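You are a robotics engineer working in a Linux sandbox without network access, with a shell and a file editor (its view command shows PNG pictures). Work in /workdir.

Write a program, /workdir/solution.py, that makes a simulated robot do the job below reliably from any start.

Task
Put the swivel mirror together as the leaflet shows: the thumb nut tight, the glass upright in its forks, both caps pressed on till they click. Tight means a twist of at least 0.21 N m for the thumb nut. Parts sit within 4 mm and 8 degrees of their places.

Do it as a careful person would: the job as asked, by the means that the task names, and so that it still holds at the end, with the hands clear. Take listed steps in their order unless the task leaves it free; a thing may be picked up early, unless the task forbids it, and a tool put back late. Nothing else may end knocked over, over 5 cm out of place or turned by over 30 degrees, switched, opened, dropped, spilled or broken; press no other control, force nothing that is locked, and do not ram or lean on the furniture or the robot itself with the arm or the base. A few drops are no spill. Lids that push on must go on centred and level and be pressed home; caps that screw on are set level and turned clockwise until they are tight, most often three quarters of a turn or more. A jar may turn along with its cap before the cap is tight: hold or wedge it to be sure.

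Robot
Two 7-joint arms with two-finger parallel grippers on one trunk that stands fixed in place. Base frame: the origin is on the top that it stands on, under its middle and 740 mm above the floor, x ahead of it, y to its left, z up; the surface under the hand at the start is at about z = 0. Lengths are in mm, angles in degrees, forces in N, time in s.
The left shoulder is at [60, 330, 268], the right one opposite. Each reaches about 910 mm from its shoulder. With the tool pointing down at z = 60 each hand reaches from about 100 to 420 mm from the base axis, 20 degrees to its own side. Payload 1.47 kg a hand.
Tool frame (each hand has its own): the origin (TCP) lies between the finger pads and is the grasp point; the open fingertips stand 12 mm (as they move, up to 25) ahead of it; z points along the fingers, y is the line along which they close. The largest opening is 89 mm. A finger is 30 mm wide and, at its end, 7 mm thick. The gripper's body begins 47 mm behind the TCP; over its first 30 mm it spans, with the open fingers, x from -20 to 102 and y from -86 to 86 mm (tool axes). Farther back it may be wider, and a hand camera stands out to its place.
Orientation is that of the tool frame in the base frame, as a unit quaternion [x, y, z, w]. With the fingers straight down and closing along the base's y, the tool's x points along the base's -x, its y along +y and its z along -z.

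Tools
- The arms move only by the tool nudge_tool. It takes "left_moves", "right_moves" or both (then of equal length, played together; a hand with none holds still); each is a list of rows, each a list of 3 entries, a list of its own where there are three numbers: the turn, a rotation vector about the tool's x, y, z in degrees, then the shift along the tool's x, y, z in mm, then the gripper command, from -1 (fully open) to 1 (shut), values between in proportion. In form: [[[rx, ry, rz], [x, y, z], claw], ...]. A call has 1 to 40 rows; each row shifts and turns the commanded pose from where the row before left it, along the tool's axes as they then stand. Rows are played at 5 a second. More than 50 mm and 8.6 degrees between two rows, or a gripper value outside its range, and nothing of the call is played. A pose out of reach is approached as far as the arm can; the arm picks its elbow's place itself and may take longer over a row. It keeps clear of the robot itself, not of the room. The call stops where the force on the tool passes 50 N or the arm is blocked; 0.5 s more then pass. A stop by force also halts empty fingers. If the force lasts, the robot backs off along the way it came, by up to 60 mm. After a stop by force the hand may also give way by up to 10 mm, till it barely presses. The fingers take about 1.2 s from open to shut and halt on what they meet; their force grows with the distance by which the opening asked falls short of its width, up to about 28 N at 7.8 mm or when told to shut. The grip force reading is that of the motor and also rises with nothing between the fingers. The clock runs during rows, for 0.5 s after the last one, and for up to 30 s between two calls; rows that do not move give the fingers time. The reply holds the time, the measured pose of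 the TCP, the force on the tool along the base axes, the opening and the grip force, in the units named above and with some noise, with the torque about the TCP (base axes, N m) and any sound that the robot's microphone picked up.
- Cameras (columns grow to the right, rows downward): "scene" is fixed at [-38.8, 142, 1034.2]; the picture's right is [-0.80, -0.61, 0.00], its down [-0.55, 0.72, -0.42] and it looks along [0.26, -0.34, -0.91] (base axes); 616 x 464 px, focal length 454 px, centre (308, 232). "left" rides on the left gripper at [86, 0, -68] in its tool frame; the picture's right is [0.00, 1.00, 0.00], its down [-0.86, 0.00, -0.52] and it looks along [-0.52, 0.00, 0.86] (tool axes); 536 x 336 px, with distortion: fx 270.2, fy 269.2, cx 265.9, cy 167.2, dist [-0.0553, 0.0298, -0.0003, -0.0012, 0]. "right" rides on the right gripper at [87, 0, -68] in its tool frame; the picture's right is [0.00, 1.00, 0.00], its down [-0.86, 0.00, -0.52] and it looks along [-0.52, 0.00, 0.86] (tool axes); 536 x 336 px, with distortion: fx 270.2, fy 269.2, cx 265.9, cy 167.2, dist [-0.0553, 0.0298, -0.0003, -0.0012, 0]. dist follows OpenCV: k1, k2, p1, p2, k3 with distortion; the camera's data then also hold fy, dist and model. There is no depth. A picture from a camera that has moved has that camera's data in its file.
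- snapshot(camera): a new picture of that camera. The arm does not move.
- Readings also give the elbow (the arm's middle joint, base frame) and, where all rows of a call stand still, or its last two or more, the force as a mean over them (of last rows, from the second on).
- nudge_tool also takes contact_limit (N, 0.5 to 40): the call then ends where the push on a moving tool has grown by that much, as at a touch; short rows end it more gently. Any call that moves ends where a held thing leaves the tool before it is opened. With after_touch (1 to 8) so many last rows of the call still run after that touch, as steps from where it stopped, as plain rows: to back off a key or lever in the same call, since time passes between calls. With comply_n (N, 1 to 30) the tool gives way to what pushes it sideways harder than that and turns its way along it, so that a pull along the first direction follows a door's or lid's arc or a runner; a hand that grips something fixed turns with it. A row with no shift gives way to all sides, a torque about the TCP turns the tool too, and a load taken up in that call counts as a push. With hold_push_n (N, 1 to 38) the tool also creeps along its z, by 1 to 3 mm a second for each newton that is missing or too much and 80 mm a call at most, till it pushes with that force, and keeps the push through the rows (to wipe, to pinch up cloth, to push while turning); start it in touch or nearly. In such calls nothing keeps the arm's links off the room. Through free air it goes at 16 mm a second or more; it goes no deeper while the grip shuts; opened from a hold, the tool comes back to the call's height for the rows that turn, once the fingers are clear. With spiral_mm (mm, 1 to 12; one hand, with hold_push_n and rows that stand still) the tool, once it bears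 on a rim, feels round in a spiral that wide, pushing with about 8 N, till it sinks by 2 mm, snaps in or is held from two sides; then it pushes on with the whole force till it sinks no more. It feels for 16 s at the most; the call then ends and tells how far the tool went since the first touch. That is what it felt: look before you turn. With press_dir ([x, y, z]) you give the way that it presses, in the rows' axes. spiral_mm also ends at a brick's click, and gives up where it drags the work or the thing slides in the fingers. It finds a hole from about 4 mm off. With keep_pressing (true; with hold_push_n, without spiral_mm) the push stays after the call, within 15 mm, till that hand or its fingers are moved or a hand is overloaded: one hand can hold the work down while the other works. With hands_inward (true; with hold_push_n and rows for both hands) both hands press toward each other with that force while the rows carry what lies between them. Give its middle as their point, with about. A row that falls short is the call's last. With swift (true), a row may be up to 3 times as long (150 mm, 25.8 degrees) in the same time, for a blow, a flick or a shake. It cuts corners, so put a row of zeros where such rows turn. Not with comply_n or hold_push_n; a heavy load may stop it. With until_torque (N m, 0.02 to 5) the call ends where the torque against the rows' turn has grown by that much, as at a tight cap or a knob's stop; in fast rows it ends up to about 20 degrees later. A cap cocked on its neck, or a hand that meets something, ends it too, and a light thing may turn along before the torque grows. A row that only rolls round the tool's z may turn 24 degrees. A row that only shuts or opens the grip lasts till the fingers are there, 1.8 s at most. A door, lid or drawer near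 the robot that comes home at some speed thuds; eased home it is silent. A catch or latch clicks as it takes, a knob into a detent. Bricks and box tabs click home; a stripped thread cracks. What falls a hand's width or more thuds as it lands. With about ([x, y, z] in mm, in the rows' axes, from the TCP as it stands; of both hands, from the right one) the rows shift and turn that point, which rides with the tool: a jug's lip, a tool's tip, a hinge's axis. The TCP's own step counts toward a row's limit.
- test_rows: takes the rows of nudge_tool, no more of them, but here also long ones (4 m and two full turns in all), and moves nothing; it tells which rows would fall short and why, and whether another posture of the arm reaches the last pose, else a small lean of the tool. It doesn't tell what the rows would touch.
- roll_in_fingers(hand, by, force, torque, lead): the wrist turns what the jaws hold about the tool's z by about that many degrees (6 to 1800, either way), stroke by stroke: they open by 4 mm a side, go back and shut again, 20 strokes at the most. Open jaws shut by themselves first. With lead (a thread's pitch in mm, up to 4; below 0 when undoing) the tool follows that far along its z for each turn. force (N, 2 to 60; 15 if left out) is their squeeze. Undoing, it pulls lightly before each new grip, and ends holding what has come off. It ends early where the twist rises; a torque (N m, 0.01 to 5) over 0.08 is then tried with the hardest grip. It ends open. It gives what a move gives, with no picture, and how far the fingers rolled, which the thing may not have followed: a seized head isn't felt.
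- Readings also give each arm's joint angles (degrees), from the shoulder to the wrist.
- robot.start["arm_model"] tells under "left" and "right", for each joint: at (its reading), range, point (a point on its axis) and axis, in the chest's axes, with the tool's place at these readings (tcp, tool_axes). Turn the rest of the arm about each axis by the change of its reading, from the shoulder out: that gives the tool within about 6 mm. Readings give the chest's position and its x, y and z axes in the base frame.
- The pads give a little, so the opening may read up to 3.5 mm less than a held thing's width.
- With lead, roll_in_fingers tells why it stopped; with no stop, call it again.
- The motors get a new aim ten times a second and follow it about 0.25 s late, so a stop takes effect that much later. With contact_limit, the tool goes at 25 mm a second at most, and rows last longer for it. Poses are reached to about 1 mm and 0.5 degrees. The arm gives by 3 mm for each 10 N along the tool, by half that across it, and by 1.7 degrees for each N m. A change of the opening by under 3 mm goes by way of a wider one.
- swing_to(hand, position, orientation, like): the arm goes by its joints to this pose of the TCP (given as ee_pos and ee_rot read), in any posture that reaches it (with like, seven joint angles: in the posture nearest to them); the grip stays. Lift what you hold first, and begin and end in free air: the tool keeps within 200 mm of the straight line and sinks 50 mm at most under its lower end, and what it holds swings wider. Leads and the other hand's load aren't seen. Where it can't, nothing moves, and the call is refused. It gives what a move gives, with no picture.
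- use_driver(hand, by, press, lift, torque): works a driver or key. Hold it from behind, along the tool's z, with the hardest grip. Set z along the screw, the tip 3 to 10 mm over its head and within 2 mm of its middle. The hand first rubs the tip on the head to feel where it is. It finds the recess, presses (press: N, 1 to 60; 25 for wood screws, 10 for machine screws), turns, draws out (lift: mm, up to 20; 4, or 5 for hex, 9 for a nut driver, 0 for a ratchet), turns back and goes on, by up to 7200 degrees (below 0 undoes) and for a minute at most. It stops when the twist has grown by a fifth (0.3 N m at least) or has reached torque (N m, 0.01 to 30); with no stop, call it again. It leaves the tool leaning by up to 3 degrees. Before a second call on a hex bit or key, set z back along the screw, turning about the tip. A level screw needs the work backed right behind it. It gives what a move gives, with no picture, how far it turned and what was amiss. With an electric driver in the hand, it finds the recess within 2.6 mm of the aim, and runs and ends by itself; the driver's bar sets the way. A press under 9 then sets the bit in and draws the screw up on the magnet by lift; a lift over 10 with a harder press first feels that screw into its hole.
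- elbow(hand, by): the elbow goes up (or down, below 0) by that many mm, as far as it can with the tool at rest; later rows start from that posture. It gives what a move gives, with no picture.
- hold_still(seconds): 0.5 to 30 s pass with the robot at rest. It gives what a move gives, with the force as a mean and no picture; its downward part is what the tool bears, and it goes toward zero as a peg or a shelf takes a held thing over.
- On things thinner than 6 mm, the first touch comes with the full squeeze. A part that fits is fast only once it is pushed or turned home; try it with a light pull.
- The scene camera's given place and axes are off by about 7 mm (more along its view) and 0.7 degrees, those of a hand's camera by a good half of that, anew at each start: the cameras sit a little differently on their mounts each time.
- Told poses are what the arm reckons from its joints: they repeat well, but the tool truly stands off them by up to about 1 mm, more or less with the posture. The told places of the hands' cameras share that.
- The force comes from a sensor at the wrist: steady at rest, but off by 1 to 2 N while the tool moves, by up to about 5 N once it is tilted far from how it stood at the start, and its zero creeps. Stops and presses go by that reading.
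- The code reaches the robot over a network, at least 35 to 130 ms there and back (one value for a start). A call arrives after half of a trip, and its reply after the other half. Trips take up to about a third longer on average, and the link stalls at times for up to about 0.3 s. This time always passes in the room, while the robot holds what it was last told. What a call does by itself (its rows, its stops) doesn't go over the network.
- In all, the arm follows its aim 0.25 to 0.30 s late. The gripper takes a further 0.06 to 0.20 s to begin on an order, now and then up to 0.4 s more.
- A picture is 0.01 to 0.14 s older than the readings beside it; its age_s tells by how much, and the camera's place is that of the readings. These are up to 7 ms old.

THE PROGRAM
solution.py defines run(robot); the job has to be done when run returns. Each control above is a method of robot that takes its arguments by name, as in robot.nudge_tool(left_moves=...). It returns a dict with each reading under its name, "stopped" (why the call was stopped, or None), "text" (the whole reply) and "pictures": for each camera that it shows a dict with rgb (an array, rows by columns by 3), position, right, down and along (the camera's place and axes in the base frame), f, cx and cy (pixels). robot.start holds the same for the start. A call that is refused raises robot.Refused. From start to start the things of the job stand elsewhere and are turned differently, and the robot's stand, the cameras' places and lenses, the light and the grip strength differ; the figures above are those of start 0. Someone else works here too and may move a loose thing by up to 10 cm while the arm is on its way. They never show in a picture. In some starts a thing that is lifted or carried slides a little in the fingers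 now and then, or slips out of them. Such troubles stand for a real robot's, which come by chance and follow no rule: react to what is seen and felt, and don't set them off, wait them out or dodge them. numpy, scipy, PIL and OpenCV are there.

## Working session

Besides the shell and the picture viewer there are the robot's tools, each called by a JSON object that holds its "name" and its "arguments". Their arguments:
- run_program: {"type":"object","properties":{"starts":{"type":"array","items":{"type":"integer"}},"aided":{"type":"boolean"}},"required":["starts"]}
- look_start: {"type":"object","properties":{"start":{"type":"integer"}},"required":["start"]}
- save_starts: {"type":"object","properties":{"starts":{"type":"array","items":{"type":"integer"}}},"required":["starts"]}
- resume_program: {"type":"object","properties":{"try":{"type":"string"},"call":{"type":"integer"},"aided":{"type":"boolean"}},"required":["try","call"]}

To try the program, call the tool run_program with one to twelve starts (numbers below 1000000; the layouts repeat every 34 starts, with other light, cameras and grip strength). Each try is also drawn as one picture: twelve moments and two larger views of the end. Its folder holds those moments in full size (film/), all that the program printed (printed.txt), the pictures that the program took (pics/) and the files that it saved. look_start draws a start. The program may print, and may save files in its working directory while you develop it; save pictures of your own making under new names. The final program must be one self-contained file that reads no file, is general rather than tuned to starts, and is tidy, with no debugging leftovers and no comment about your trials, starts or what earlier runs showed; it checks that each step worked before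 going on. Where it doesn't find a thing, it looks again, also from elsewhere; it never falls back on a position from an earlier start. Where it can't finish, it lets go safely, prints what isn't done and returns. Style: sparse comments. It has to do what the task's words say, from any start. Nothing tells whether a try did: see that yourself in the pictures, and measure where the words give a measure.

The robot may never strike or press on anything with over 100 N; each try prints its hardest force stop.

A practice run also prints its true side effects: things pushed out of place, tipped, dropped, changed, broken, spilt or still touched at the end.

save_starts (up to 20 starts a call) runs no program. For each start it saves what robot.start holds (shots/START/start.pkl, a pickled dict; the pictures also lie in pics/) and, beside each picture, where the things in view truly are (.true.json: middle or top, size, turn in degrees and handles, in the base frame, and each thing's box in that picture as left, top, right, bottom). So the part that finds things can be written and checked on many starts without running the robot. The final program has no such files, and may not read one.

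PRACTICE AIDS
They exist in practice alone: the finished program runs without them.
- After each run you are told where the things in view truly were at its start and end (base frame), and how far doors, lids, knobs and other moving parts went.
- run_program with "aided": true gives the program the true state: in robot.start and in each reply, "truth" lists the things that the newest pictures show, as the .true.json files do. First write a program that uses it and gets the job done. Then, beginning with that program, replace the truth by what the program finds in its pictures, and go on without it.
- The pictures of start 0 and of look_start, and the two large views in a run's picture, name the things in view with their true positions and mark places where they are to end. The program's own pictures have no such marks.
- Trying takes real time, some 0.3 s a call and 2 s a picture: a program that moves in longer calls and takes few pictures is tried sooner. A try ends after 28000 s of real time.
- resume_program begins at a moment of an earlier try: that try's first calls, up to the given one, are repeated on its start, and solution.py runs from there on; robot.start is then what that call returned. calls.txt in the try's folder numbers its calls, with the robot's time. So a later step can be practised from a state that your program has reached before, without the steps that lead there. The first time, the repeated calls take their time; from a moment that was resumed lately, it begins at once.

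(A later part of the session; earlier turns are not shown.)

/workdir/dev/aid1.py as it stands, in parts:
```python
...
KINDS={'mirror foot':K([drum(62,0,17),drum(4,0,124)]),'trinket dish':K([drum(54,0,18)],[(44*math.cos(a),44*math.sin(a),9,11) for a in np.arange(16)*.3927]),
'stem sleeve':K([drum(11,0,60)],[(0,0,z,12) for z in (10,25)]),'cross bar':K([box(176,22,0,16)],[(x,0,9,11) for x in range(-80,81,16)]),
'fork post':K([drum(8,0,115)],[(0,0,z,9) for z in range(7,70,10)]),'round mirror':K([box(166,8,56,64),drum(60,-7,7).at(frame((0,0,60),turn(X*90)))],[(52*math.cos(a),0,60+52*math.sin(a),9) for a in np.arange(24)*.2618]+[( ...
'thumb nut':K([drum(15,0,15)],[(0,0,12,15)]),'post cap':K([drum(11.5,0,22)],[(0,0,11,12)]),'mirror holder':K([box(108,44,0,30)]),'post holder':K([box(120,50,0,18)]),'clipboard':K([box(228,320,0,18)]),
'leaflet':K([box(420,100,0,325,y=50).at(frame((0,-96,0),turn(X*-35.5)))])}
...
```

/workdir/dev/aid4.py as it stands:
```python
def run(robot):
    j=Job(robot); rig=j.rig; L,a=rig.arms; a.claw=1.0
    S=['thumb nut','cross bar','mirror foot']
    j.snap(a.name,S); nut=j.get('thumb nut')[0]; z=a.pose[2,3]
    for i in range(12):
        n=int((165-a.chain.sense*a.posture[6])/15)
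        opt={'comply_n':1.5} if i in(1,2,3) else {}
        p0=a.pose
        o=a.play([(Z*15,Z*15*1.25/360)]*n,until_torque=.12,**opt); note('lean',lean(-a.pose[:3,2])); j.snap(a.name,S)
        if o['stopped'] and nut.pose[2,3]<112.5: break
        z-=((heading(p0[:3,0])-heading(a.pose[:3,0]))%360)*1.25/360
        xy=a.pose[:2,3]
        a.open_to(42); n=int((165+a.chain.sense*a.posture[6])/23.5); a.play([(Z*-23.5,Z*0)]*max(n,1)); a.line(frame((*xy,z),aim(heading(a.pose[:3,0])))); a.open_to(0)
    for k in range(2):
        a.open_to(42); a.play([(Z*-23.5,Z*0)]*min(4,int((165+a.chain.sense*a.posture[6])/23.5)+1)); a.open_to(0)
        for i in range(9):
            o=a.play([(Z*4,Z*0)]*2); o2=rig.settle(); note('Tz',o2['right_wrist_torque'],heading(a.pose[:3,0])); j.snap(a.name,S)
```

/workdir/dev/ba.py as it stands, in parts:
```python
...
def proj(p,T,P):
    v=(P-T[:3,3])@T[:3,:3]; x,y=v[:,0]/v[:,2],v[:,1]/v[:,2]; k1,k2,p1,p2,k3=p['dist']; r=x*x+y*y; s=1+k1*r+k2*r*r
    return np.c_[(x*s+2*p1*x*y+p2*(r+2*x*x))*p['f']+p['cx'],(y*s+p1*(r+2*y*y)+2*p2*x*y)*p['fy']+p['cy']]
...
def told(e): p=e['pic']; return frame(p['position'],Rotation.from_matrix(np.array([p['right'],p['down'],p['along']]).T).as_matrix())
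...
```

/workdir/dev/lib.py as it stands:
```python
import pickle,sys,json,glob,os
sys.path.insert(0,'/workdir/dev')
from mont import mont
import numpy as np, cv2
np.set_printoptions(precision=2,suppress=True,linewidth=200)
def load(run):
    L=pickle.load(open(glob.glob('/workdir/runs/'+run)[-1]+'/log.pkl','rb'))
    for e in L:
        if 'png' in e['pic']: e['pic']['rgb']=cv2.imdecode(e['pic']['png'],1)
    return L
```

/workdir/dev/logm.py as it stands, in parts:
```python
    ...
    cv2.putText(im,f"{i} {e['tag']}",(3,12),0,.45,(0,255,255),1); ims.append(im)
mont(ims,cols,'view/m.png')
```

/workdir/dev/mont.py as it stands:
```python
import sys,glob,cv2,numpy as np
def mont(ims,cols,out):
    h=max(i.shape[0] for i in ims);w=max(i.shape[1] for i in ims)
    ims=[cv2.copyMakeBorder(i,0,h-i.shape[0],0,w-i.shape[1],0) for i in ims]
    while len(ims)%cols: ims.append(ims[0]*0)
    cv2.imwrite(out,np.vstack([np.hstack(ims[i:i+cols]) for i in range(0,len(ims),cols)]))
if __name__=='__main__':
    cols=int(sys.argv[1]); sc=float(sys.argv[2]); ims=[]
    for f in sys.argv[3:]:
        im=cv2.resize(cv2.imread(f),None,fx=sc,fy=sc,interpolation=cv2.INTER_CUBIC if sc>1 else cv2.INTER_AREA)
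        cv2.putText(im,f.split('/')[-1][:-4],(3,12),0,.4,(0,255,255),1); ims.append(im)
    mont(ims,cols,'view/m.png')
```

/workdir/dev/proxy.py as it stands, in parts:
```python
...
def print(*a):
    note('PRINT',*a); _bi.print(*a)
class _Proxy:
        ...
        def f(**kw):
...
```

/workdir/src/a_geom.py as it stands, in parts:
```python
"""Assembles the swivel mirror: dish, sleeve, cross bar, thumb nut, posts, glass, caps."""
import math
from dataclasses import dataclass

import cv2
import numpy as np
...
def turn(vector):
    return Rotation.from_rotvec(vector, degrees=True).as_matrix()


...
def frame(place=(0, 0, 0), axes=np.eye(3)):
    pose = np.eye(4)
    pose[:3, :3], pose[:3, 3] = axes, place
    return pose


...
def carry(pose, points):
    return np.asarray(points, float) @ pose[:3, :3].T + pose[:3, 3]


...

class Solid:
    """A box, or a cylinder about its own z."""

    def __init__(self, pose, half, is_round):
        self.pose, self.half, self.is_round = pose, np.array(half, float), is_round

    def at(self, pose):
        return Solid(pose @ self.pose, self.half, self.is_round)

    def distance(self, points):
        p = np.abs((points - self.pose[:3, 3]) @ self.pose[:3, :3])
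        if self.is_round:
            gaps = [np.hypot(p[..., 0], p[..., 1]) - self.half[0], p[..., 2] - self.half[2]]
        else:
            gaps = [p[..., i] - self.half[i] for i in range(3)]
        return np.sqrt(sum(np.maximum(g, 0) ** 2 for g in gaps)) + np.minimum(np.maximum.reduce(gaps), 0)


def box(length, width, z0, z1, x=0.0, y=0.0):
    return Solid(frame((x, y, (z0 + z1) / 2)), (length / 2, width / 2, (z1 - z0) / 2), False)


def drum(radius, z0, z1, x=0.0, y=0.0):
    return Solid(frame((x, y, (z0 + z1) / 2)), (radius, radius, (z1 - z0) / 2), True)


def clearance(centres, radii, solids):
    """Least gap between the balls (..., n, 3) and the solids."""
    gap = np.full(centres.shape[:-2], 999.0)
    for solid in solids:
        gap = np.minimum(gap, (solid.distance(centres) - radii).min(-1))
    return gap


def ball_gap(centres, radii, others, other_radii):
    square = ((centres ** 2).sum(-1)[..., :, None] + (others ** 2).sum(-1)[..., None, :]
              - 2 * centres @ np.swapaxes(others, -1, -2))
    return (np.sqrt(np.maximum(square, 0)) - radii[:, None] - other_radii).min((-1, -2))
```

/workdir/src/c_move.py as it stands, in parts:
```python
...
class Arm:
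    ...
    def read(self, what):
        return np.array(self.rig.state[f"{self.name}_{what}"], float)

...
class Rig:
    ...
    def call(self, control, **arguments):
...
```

```bash
cd /workdir
cat dev/ba.py dev/fing.py; python3 - <<'E'
import sys; sys.path.insert(0,'dev')
from lib import *
L=load('007_start4')
for i,e in enumerate(L): print(i,e['tag'],e['cam'],np.round(e['pic']['position']),end=' | ')
print({k:v for k,v in L[0]['pic'].items() if k not in('rgb','png')}); print({k:v for k,v in L[8]['pic'].items() if k not in('rgb','png')}); print(L[0]['read'])
E
```

```text
from lib import *
exec(open('src/a_geom.py').read()+open('src/b_arm.py').read())
from scipy.optimize import least_squares
M0=frame((86.5,0,-68),np.array([[0,1,0],[-.8572,0,-.515],[-.515,0,.8572]]).T); M0[:3,:3]=Rotation.from_matrix(M0[:3,:3]).as_matrix()
def proj(p,T,P):
    v=(P-T[:3,3])@T[:3,:3]; x,y=v[:,0]/v[:,2],v[:,1]/v[:,2]; k1,k2,p1,p2,k3=p['dist']; r=x*x+y*y; s=1+k1*r+k2*r*r
    return np.c_[(x*s+2*p1*x*y+p2*(r+2*x*x))*p['f']+p['cx'],(y*s+p1*(r+2*y*y)+2*p2*x*y)*p['fy']+p['cy']]
def tool(e): c=e['cam']; return frame(e['read'][c+'_ee_pos'],Rotation.from_quat(e['read'][c+'_ee_rot']).as_matrix())
def told(e): p=e['pic']; return frame(p['position'],Rotation.from_matrix(np.array([p['right'],p['down'],p['along']]).T).as_matrix())
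def edges(ch,uv,n,k):
    s=np.arange(-k,k+.01,.25); P=(uv[:,None]+s[:,None]*n[:,None]).astype(np.float32)
    pr=cv2.remap(ch,P[...,0],P[...,1],cv2.INTER_CUBIC,borderMode=cv2.BORDER_REPLICATE); g=-(pr[:,4:]-pr[:,:-4]); i=np.clip(g.argmax(1),1,g.shape[1]-2); r=np.arange(len(g))
    d=(g[r,i-1]-g[r,i+1])/(2*(g[r,i-1]-2*g[r,i]+g[r,i+1])-1e-9)
    return s[i+2]+.25*np.clip(d,-1,1),g[r,i]
a=np.radians(np.arange(0,360,4.)); C=np.c_[np.cos(a),np.sin(a),0*a]
def calib(run,mode):
    L=load(run); c0=[t['centre'] for t in L[0]['truth'] if t['name']=='trinket dish'][0]
    Mt=np.mean([inv(tool(e))@told(e) for e in L],0); Mt[:3,:3]=Rotation.from_matrix(Mt[:3,:3]).as_matrix()
    Ts=[tool(e) if mode==0 else told(e)@inv(Mt) if mode==1 else frame(tool(e)[:3,3],(told(e)@inv(Mt))[:3,:3]) for e in L]
    x=np.r_[np.zeros(6),c0[0],c0[1],18,54,4.6,-2]
    def model(x,i,k):
        M=frame(x[:3])@M0@spin(x[3:6]); return proj(L[i]['pic'],Ts[i]@M,C*x[9+k]+x[6:9]+Z*x[11]*(k==0))
    for rng in(16,8,3,2):
        obs=[]
        for i,e in enumerate(L):
            im=cv2.GaussianBlur(e['pic']['rgb'].astype(np.float32),(0,0),.7); dark=cv2.dilate((im.max(2)<45).astype(np.float32),np.ones((9,9)))
            for k in (0,1):
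                if k and rng>8: continue
                uv=model(x,i,k); t=np.roll(uv,-1,0)-np.roll(uv,1,0); n=unit(np.c_[t[:,1],-t[:,0]]); n*=np.sign(((uv-uv.mean(0))*n).sum())
                s,g=edges(im[...,0]-im[...,1] if k==0 else -im[...,0],uv,n,rng if k==0 else min(rng,4))
                ok=(g>6)&(uv>4).all(1)&(uv<[531,331]).all(1)
                if k==0:
                    ok&=dark[np.clip(uv[:,1],0,335).astype(int),np.clip(uv[:,0],0,535).astype(int)]==0
                    v=(Ts[i]@M0)[:3,3]-(C*54+x[6:9]); ok&=(v*C).sum(1)<0.1*v[:,2]
                obs.append((i,k,ok,uv+s[:,None]*n,n))
        f=lambda x:[((model(x,i,k)-u)*n).sum(1)[ok] for i,k,ok,u,n in obs]
        x=least_squares(lambda x:np.r_[np.concatenate(f(x)),(x[8]-18)*300,(x[10]-4.6)*.1],x,loss='soft_l1',f_scale=.5).x
    r=f(x); print(run,L[0]['cam'],mode,x,c0[:2],'rms',np.array([np.sqrt((q**2).mean()) for q in r[::2]]))
    return L,frame(x[:3])@M0@spin(x[3:6])
if __name__=='__main__':
  out={}
  for run in['006_start6','006_start16','006_start10','006_start32']:
    for mode in(1,2,0): out[run]=calib(run,mode)[1]
  pickle.dump(out,open('dev/mounts.pkl','wb'))
from ba import *
data={}
for run in['006_start6','006_start10','006_start32','006_start16']:
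    L,M=calib(run,2)
    for e in L[2:4]+L[10:]:
        w=e['read'][e['cam']+'_opening']; pad=w/2
        g=cv2.GaussianBlur(e['pic']['rgb'].astype(np.float32).mean(2),(0,0),.6)
        def segs(x):
            tip,d1,d2,d3,d4,dy=x; out=[]
            for s in(-1,1):
                S=[((15,pad+2.5,tip),(15,pad+5.5,tip),Z),((10,pad+d1,tip-1),(-10,pad+d1,tip-1),-Y),((-15,pad+d2,tip-6),(-15,pad+d2,tip-30),-Y),((15,pad+7+d3,tip-2),(15,pad+7+d3,tip-14),Y),((15,pad+7+d4,tip-20),(15,pad+7+d4,tip-32),Y)]
                for a,b,n in S: out.append((np.linspace(a,b,8)*[1,s,1]+Y*dy,n*[1,s,1]))
            return out
        x=np.array([tip_reach(w),0,0,0,2,0])
        for rng in(5,2,2):
            obs=[]
            for P,n3 in segs(x):
                uv=proj(e['pic'],M,P); t=unit(uv[-1]-uv[0]); n=np.array([t[1],-t[0]]); n*=np.sign(n@(proj(e['pic'],M,P+n3)-uv)[0]); n=np.tile(n,(8,1))
                s,st=edges(-g,uv,n,rng); obs.append((uv+s[:,None]*n,n))
            f=lambda x:np.concatenate([((proj(e['pic'],M,P)-u)*n).sum(1) for (P,_),(u,n) in zip(segs(x),obs)])
            x=least_squares(f,x,loss='soft_l1',f_scale=.3).x
        print('   ',w,x,np.sqrt((f(x)**2).mean()).round(2))
0 #6 survey right [ 262. -193.  440.] | 1 #9 survey right [ 377. -152.  439.] | 2 #12 survey right [ 419. -267.  439.] | 3 #15 survey right [ 304. -308.  439.] | 4 #18 survey left [262. 193. 438.] | 5 #21 survey left [377. 150. 437.] | 6 #24 survey left [419. 266. 437.] | 7 #27 survey left [304. 307. 437.] | 8 #29 survey scene [ -677. -1069.   696.] | 9 #33 go left [136. -74. 222.] | 10 #36 go left [ 232. -156.  221.] | 11 #39 go left [256. -31. 221.] | 12 #42 go left [ 221. -126.  231.] | 13 #45 go left [ 293. -148.  218.] | 14 #48 go left [ 180. -188.  218.] | 15 #52 go left [318.  42. 153.] | 16 #57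 go left [349. 141. 127.] | {'position': array([ 261.6, -193. ,  439.7]), 'right': array([ 0.43,  0.9 , -0.  ]), 'down': array([ 0.78, -0.36,  0.52]), 'along': array([ 0.47, -0.22, -0.86]), 'f': 270.2, 'cx': 265.9, 'cy': 167.2, 'fy': 269.2, 'dist': array([-0.06,  0.03, -0.  , -0.  ,  0.  ]), 'model': 'radial', 'age_s': 0.03}
{'position': array([ -677.1, -1069.1,   695.8]), 'right': array([ 0.68, -0.74,  0.  ]), 'down': array([-0.31, -0.28, -0.91]), 'along': array([ 0.67,  0.61, -0.42]), 'f': 637.4, 'cx': 308.0, 'cy': 232.0, 'age_s': 0.051}
{'stopped': None, 'time': 9.4, 'left_ee_pos': [389.8, -38.2, 344.5], 'left_ee_rot': [0.0, 1.0, 0.0, 0.0], 'left_force': [0.0, 0.3, -0.2], 'left_mean force': [0.12, 0.31, -0.25], 'left_wrist_torque': [-0.05, 0.0, 0.0], 'left_opening': 88.9, 'left_finger_force': 0.1, 'left_joint angles': [43.2, 3.2, 5.1, 94.1, -0.3, 82.7, -131.7], 'left_elbow': [106.9, 280.0, 557.9], 'right_ee_pos': [339.6, -229.9, 370.2], 'right_ee_rot': [0.217, 0.976, -0.001, 0.0], 'right_force': [0.1, 0.3, -0.1], 'right_mean force': [0.07, 0.39, 0.01], 'right_wrist_torque': [-0.03, 0.02, 0.0], 'right_opening': 88.9, 'right_finger_force': 0.1, 'right_joint angles': [19.9, -34.2, -0.1, 124.2, -0.1, 90.0, -135.1], 'right_elbow': [-54.0, -370.9, 540.1], 'chest position': [0.1, -0.2, 268.0], 'chest axes': [[1.0, 0.0, 0.0], [0.0, 1.0, 0.0], [0.0, 0.0, 1.0]]}
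```

```bash
cd /workdir && python3 - <<'E'
s=open('src/a_geom.py').read()
a=s.index("class Solid:"); b=s.index("    def distance")
s=s[:a]+'''@dataclass(eq=False)
class Solid:
    """A box, or a body of revolution about its own z."""
    pose: np.ndarray
    half: tuple
    is_round: bool
    corners: np.ndarray

    def at(self, pose):
        return Solid(pose @ self.pose, self.half, self.is_round, carry(pose, self.corners))

'''+s[b:]
a=s.index("def box("); b=s.index("def clearance")
s=s[:a]+'''def box(length, width, z0, z1, x=0.0, y=0.0):
    middle, half = (x, y, (z0 + z1) / 2), (length / 2, width / 2, (z1 - z0) / 2)
    return Solid(frame(middle), half, False, middle + np.array(list(product((-1, 1), repeat=3))) * half)


def lathe(*profile):
    """A convex body of revolution from (radius, height) pairs."""
    radii, heights = np.array(profile, float).T
    angles = np.linspace(0, 2 * math.pi, 48, endpoint=False)
    corners = np.vstack([np.c_[r * np.cos(angles), r * np.sin(angles), np.full(48, z)] for r, z in profile])
    return Solid(frame(Z * (heights.min() + heights.max()) / 2), (radii.max(), radii.max(), np.ptp(heights) / 2),
                 True, corners)


def drum(radius, z0, z1, x=0.0, y=0.0):
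    return lathe((radius, z0), (radius, z1)).at(frame((x, y, 0)))


'''+s[b:]
s=s.replace("from dataclasses import dataclass\n","from dataclasses import dataclass\nfrom itertools import product\n")
open('src/a_geom.py','w').write(s)
E
cat > dev/col.py <<'E'
from ba import *
S={'mirror foot':[drum(55,14,15)],'trinket dish':[drum(50,10,15)],'stem sleeve':[drum(11,0,60)],'cross bar':[box(176,22,0,16)],'thumb nut':[drum(15,0,15)],'post cap':[lathe((11.5,0),(11.5,12),(8,19),(1,22))],'post holder':[box(120,14,0,18,y=18),box(120,14,0,18,y=-18)],'clipboard':[box(180,250,3,4)]}
C={'mirror foot':(255,255,255),'trinket dish':(200,0,255),'stem sleeve':(255,255,0),'cross bar':(120,0,255),'thumb nut':(0,255,255),'post cap':(0,200,0),'post holder':(0,100,220),'clipboard':(120,120,120),'table':(255,0,0)}
def chroma(rgb):
    l=np.log(cv2.GaussianBlur(rgb.astype(np.float32),(0,0),.6)+12); return np.dstack([l[...,0]-l[...,1],l[...,2]-l[...,1],l[...,1]])
pl=np.zeros((600,1200,3),np.uint8); D={k:[] for k in C}
for run in sorted(glob.glob('runs/007*')):
    L=load(run[5:])[:8]
    if len(L)<8: continue
    tabs=[]
    for e in L:
        c=chroma(e['pic']['rgb']); f=c.reshape(-1,3); f=f[f[:,2]>np.log(70)]
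        b=f[:,1]-f[:,0]; t=np.median(f[b>np.percentile(b,60)],0); tabs.append(t)
        c=c-t; D['table'].append((f[b>np.percentile(b,60)]-t)[::500])
        for th in e['truth']:
            if th['name'] not in S: continue
            m=np.zeros(c.shape[:2],np.uint8)
            for so in S[th['name']]:
                P=so.at(frame((*th['centre'][:2],0),turn(Z*th['yaw']))).corners
                cv2.fillConvexPoly(m,cv2.convexHull(np.clip(proj(e['pic'],told(e),P),-3e3,3e3).round().astype(np.int32)),1)
            if m.sum()<20: continue
            if th['name'] in('thumb nut','post cap','stem sleeve','cross bar'):
                d=np.clip(c[...,0]-c[...,1],0,.8).astype(np.float32)*(c[...,2]>-.9); y,x=np.nonzero(m)
                if y.min()<9 or x.min()<9 or y.max()>326 or x.max()>526: continue
                dx,dy=max(product(range(-8,9),repeat=2),key=lambda s:d[y+s[1],x+s[0]].sum()); m=np.roll(m,(dy,dx),(0,1))
            v=c[cv2.erode(m,np.ones((3,3)))>0]
            if len(v): D[th['name']].append(v[np.random.randint(len(v),size=40)])
    print(run[-7:],np.array(tabs)[[0,2,4,6]].round(2).tolist())
for k in ['clipboard','mirror foot','table','post holder','trinket dish','cross bar','stem sleeve','post cap','thumb nut']:
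    v=np.vstack(D[k]); print(k,np.percentile(v,[10,50,90],axis=0).T.round(2).tolist())
    for u,w,l in v:
        cv2.circle(pl,(int(100+u*400),int(100-w*300)),1,C[k],-1); cv2.circle(pl,(int(950+l*250),int(100-w*300)),1,C[k],-1)
for g in np.arange(-1.6,1.3,.2):
    cv2.putText(pl,'%.1f'%g,(int(90+g*400),12),0,.35,(255,255,255)); cv2.putText(pl,'%.1f'%g,(0,int(104-g*300)),0,.35,(255,255,255)); cv2.putText(pl,'%.1f'%g,(int(940+g*250),24),0,.35,(255,255,255))
cv2.imwrite('view/m.png',pl)
E
PYTHONPATH=dev python3 dev/col.py
```

```text
Traceback (most recent call last):
  File "/workdir/dev/col.py", line 1, in <module>
    from ba import *
  File "/workdir/dev/ba.py", line 1, in <module>
    from lib import *
  File "/workdir/dev/lib.py", line 3, in <module>
    from mont import mont
  File "/workdir/dev/mont.py", line 1, in <module>
    import sys,glob,cv2,numpy as np
ModuleNotFoundError: No module named 'cv2'
```

View /workdir/view/m.png

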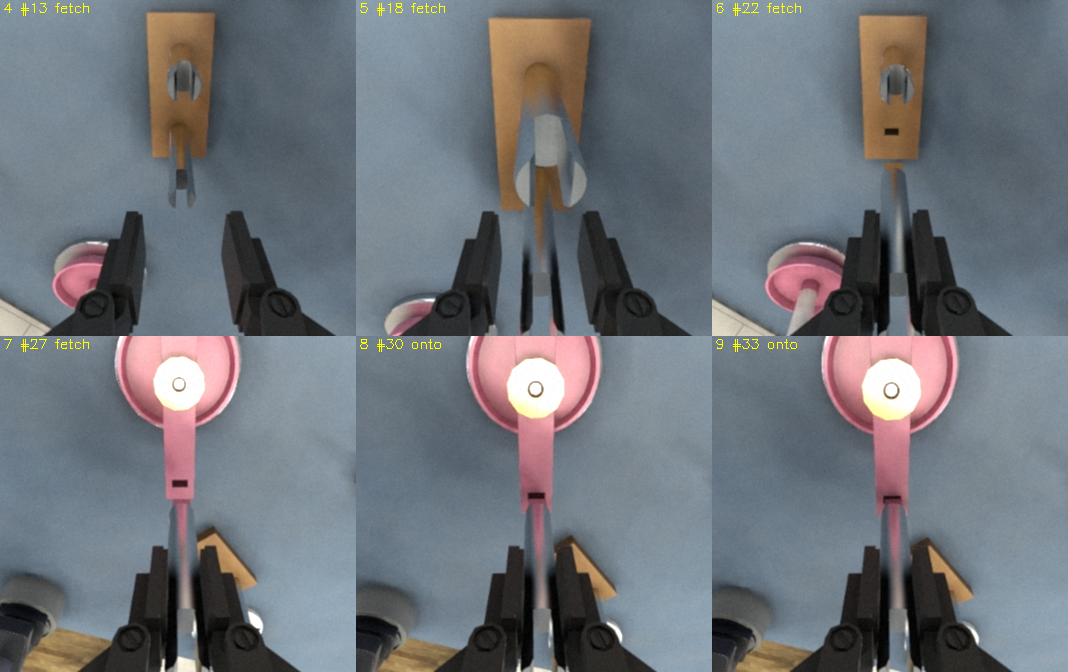

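```bash
cd /workdir && rm view/m.png; python3 dev/col.py
```

```text
_start0 [[-0.12999999523162842, 0.10000000149011612, 4.71999979019165], [-0.12999999523162842, 0.10000000149011612, 4.760000228881836], [-0.12999999523162842, 0.09000000357627869, 4.78000020980835], [-0.12999999523162842, 0.09000000357627869, 4.860000133514404]]
_start1 [[-0.11999999731779099, 0.11999999731779099, 4.800000190734863], [-0.11999999731779099, 0.12999999523162842, 4.650000095367432], [-0.11999999731779099, 0.11999999731779099, 4.690000057220459], [-0.12999999523162842, 0.12999999523162842, 4.670000076293945]]
start11 [[-0.15000000596046448, 0.11999999731779099, 4.949999809265137], [-0.15000000596046448, 0.12999999523162842, 4.800000190734863], [-0.11999999731779099, 0.10999999940395355, 4.670000076293945], [-0.11999999731779099, 0.11999999731779099, 4.710000038146973]]
start15 [[-0.14000000059604645, 0.15000000596046448, 4.849999904632568], [-0.15000000596046448, 0.1599999964237213, 4.739999771118164], [-0.10999999940395355, 0.11999999731779099, 4.789999961853027], [-0.11999999731779099, 0.12999999523162842, 4.840000152587891]]
start20 [[-0.07999999821186066, 0.09000000357627869, 4.610000133514404], [-0.09000000357627869, 0.10000000149011612, 4.599999904632568], [-0.10000000149011612, 0.09000000357627869, 4.570000171661377], [-0.10999999940395355, 0.10000000149011612, 4.559999942779541]]
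start25 [[-0.14000000059604645, 0.10999999940395355, 5.010000228881836], [-0.14000000059604645, 0.11999999731779099, 4.880000114440918], [-0.10999999940395355, 0.10999999940395355, 4.889999866485596], [-0.11999999731779099, 0.11999999731779099, 4.730000019073486]]
start27 [[-0.15000000596046448, 0.14000000059604645, 4.75], [-0.1599999964237213, 0.14000000059604645, 4.730000019073486], [-0.09000000357627869, 0.10000000149011612, 4.699999809265137], [-0.09000000357627869, 0.10999999940395355, 4.559999942779541]]
start28 [[-0.12999999523162842, 0.14000000059604645, 4.920000076293945], [-0.12999999523162842, 0.15000000596046448, 4.840000152587891], [-0.1599999964237213, 0.10999999940395355, 4.909999847412109], [-0.17000000178813934, 0.10999999940395355, 4.869999885559082]]
start33 [[-0.10000000149011612, 0.11999999731779099, 4.590000152587891], [-0.10999999940395355, 0.12999999523162842, 4.590000152587891], [-0.11999999731779099, 0.12999999523162842, 4.710000038146973], [-0.11999999731779099, 0.12999999523162842, 4.78000020980835]]
_start4 [[-0.07000000029802322, 0.10000000149011612, 4.78000020980835], [-0.07000000029802322, 0.10000000149011612, 4.760000228881836], [-0.09000000357627869, 0.10000000149011612, 4.679999828338623], [-0.09000000357627869, 0.10000000149011612, 4.71999979019165]]
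_start9 [[-0.12999999523162842, 0.11999999731779099, 4.619999885559082], [-0.12999999523162842, 0.12999999523162842, 4.639999866485596], [-0.10999999940395355, 0.11999999731779099, 4.570000171661377], [-0.12999999523162842, 0.14000000059604645, 4.5]]
clipboard [[0.14, 0.14, 0.16], [-0.17, -0.16, -0.15], [0.43, 0.54, 0.63]]
mirror foot [[0.07, 0.12, 0.14], [-0.16, -0.12, -0.07], [-0.36, 0.2, 0.81]]
table [[-0.01, 0.0, 0.01], [-0.01, -0.0, 0.01], [-0.13, 0.0, 0.08]]
post holder [[0.09, 0.34, 0.38], [-0.45, -0.37, -0.06], [-0.83, -0.16, 0.0]]
trinket dish [[0.17, 0.57, 0.65], [-0.07, 0.02, 0.05], [-0.8, -0.0, 0.22]]
cross bar [[0.45, 0.52, 0.58], [-0.03, 0.01, 0.05], [-0.49, 0.17, 0.3]]
stem sleeve [[0.08, 0.12, 0.15], [-0.17, -0.13, -0.08], [-0.16, 0.22, 0.63]]
post cap [[0.13, 0.25, 0.32], [-0.76, -0.58, -0.13], [-0.75, -0.25, 0.25]]
thumb nut [[0.12, 0.24, 0.34], [-0.78, -0.56, -0.16], [-0.77, -0.3, 0.31]]
```

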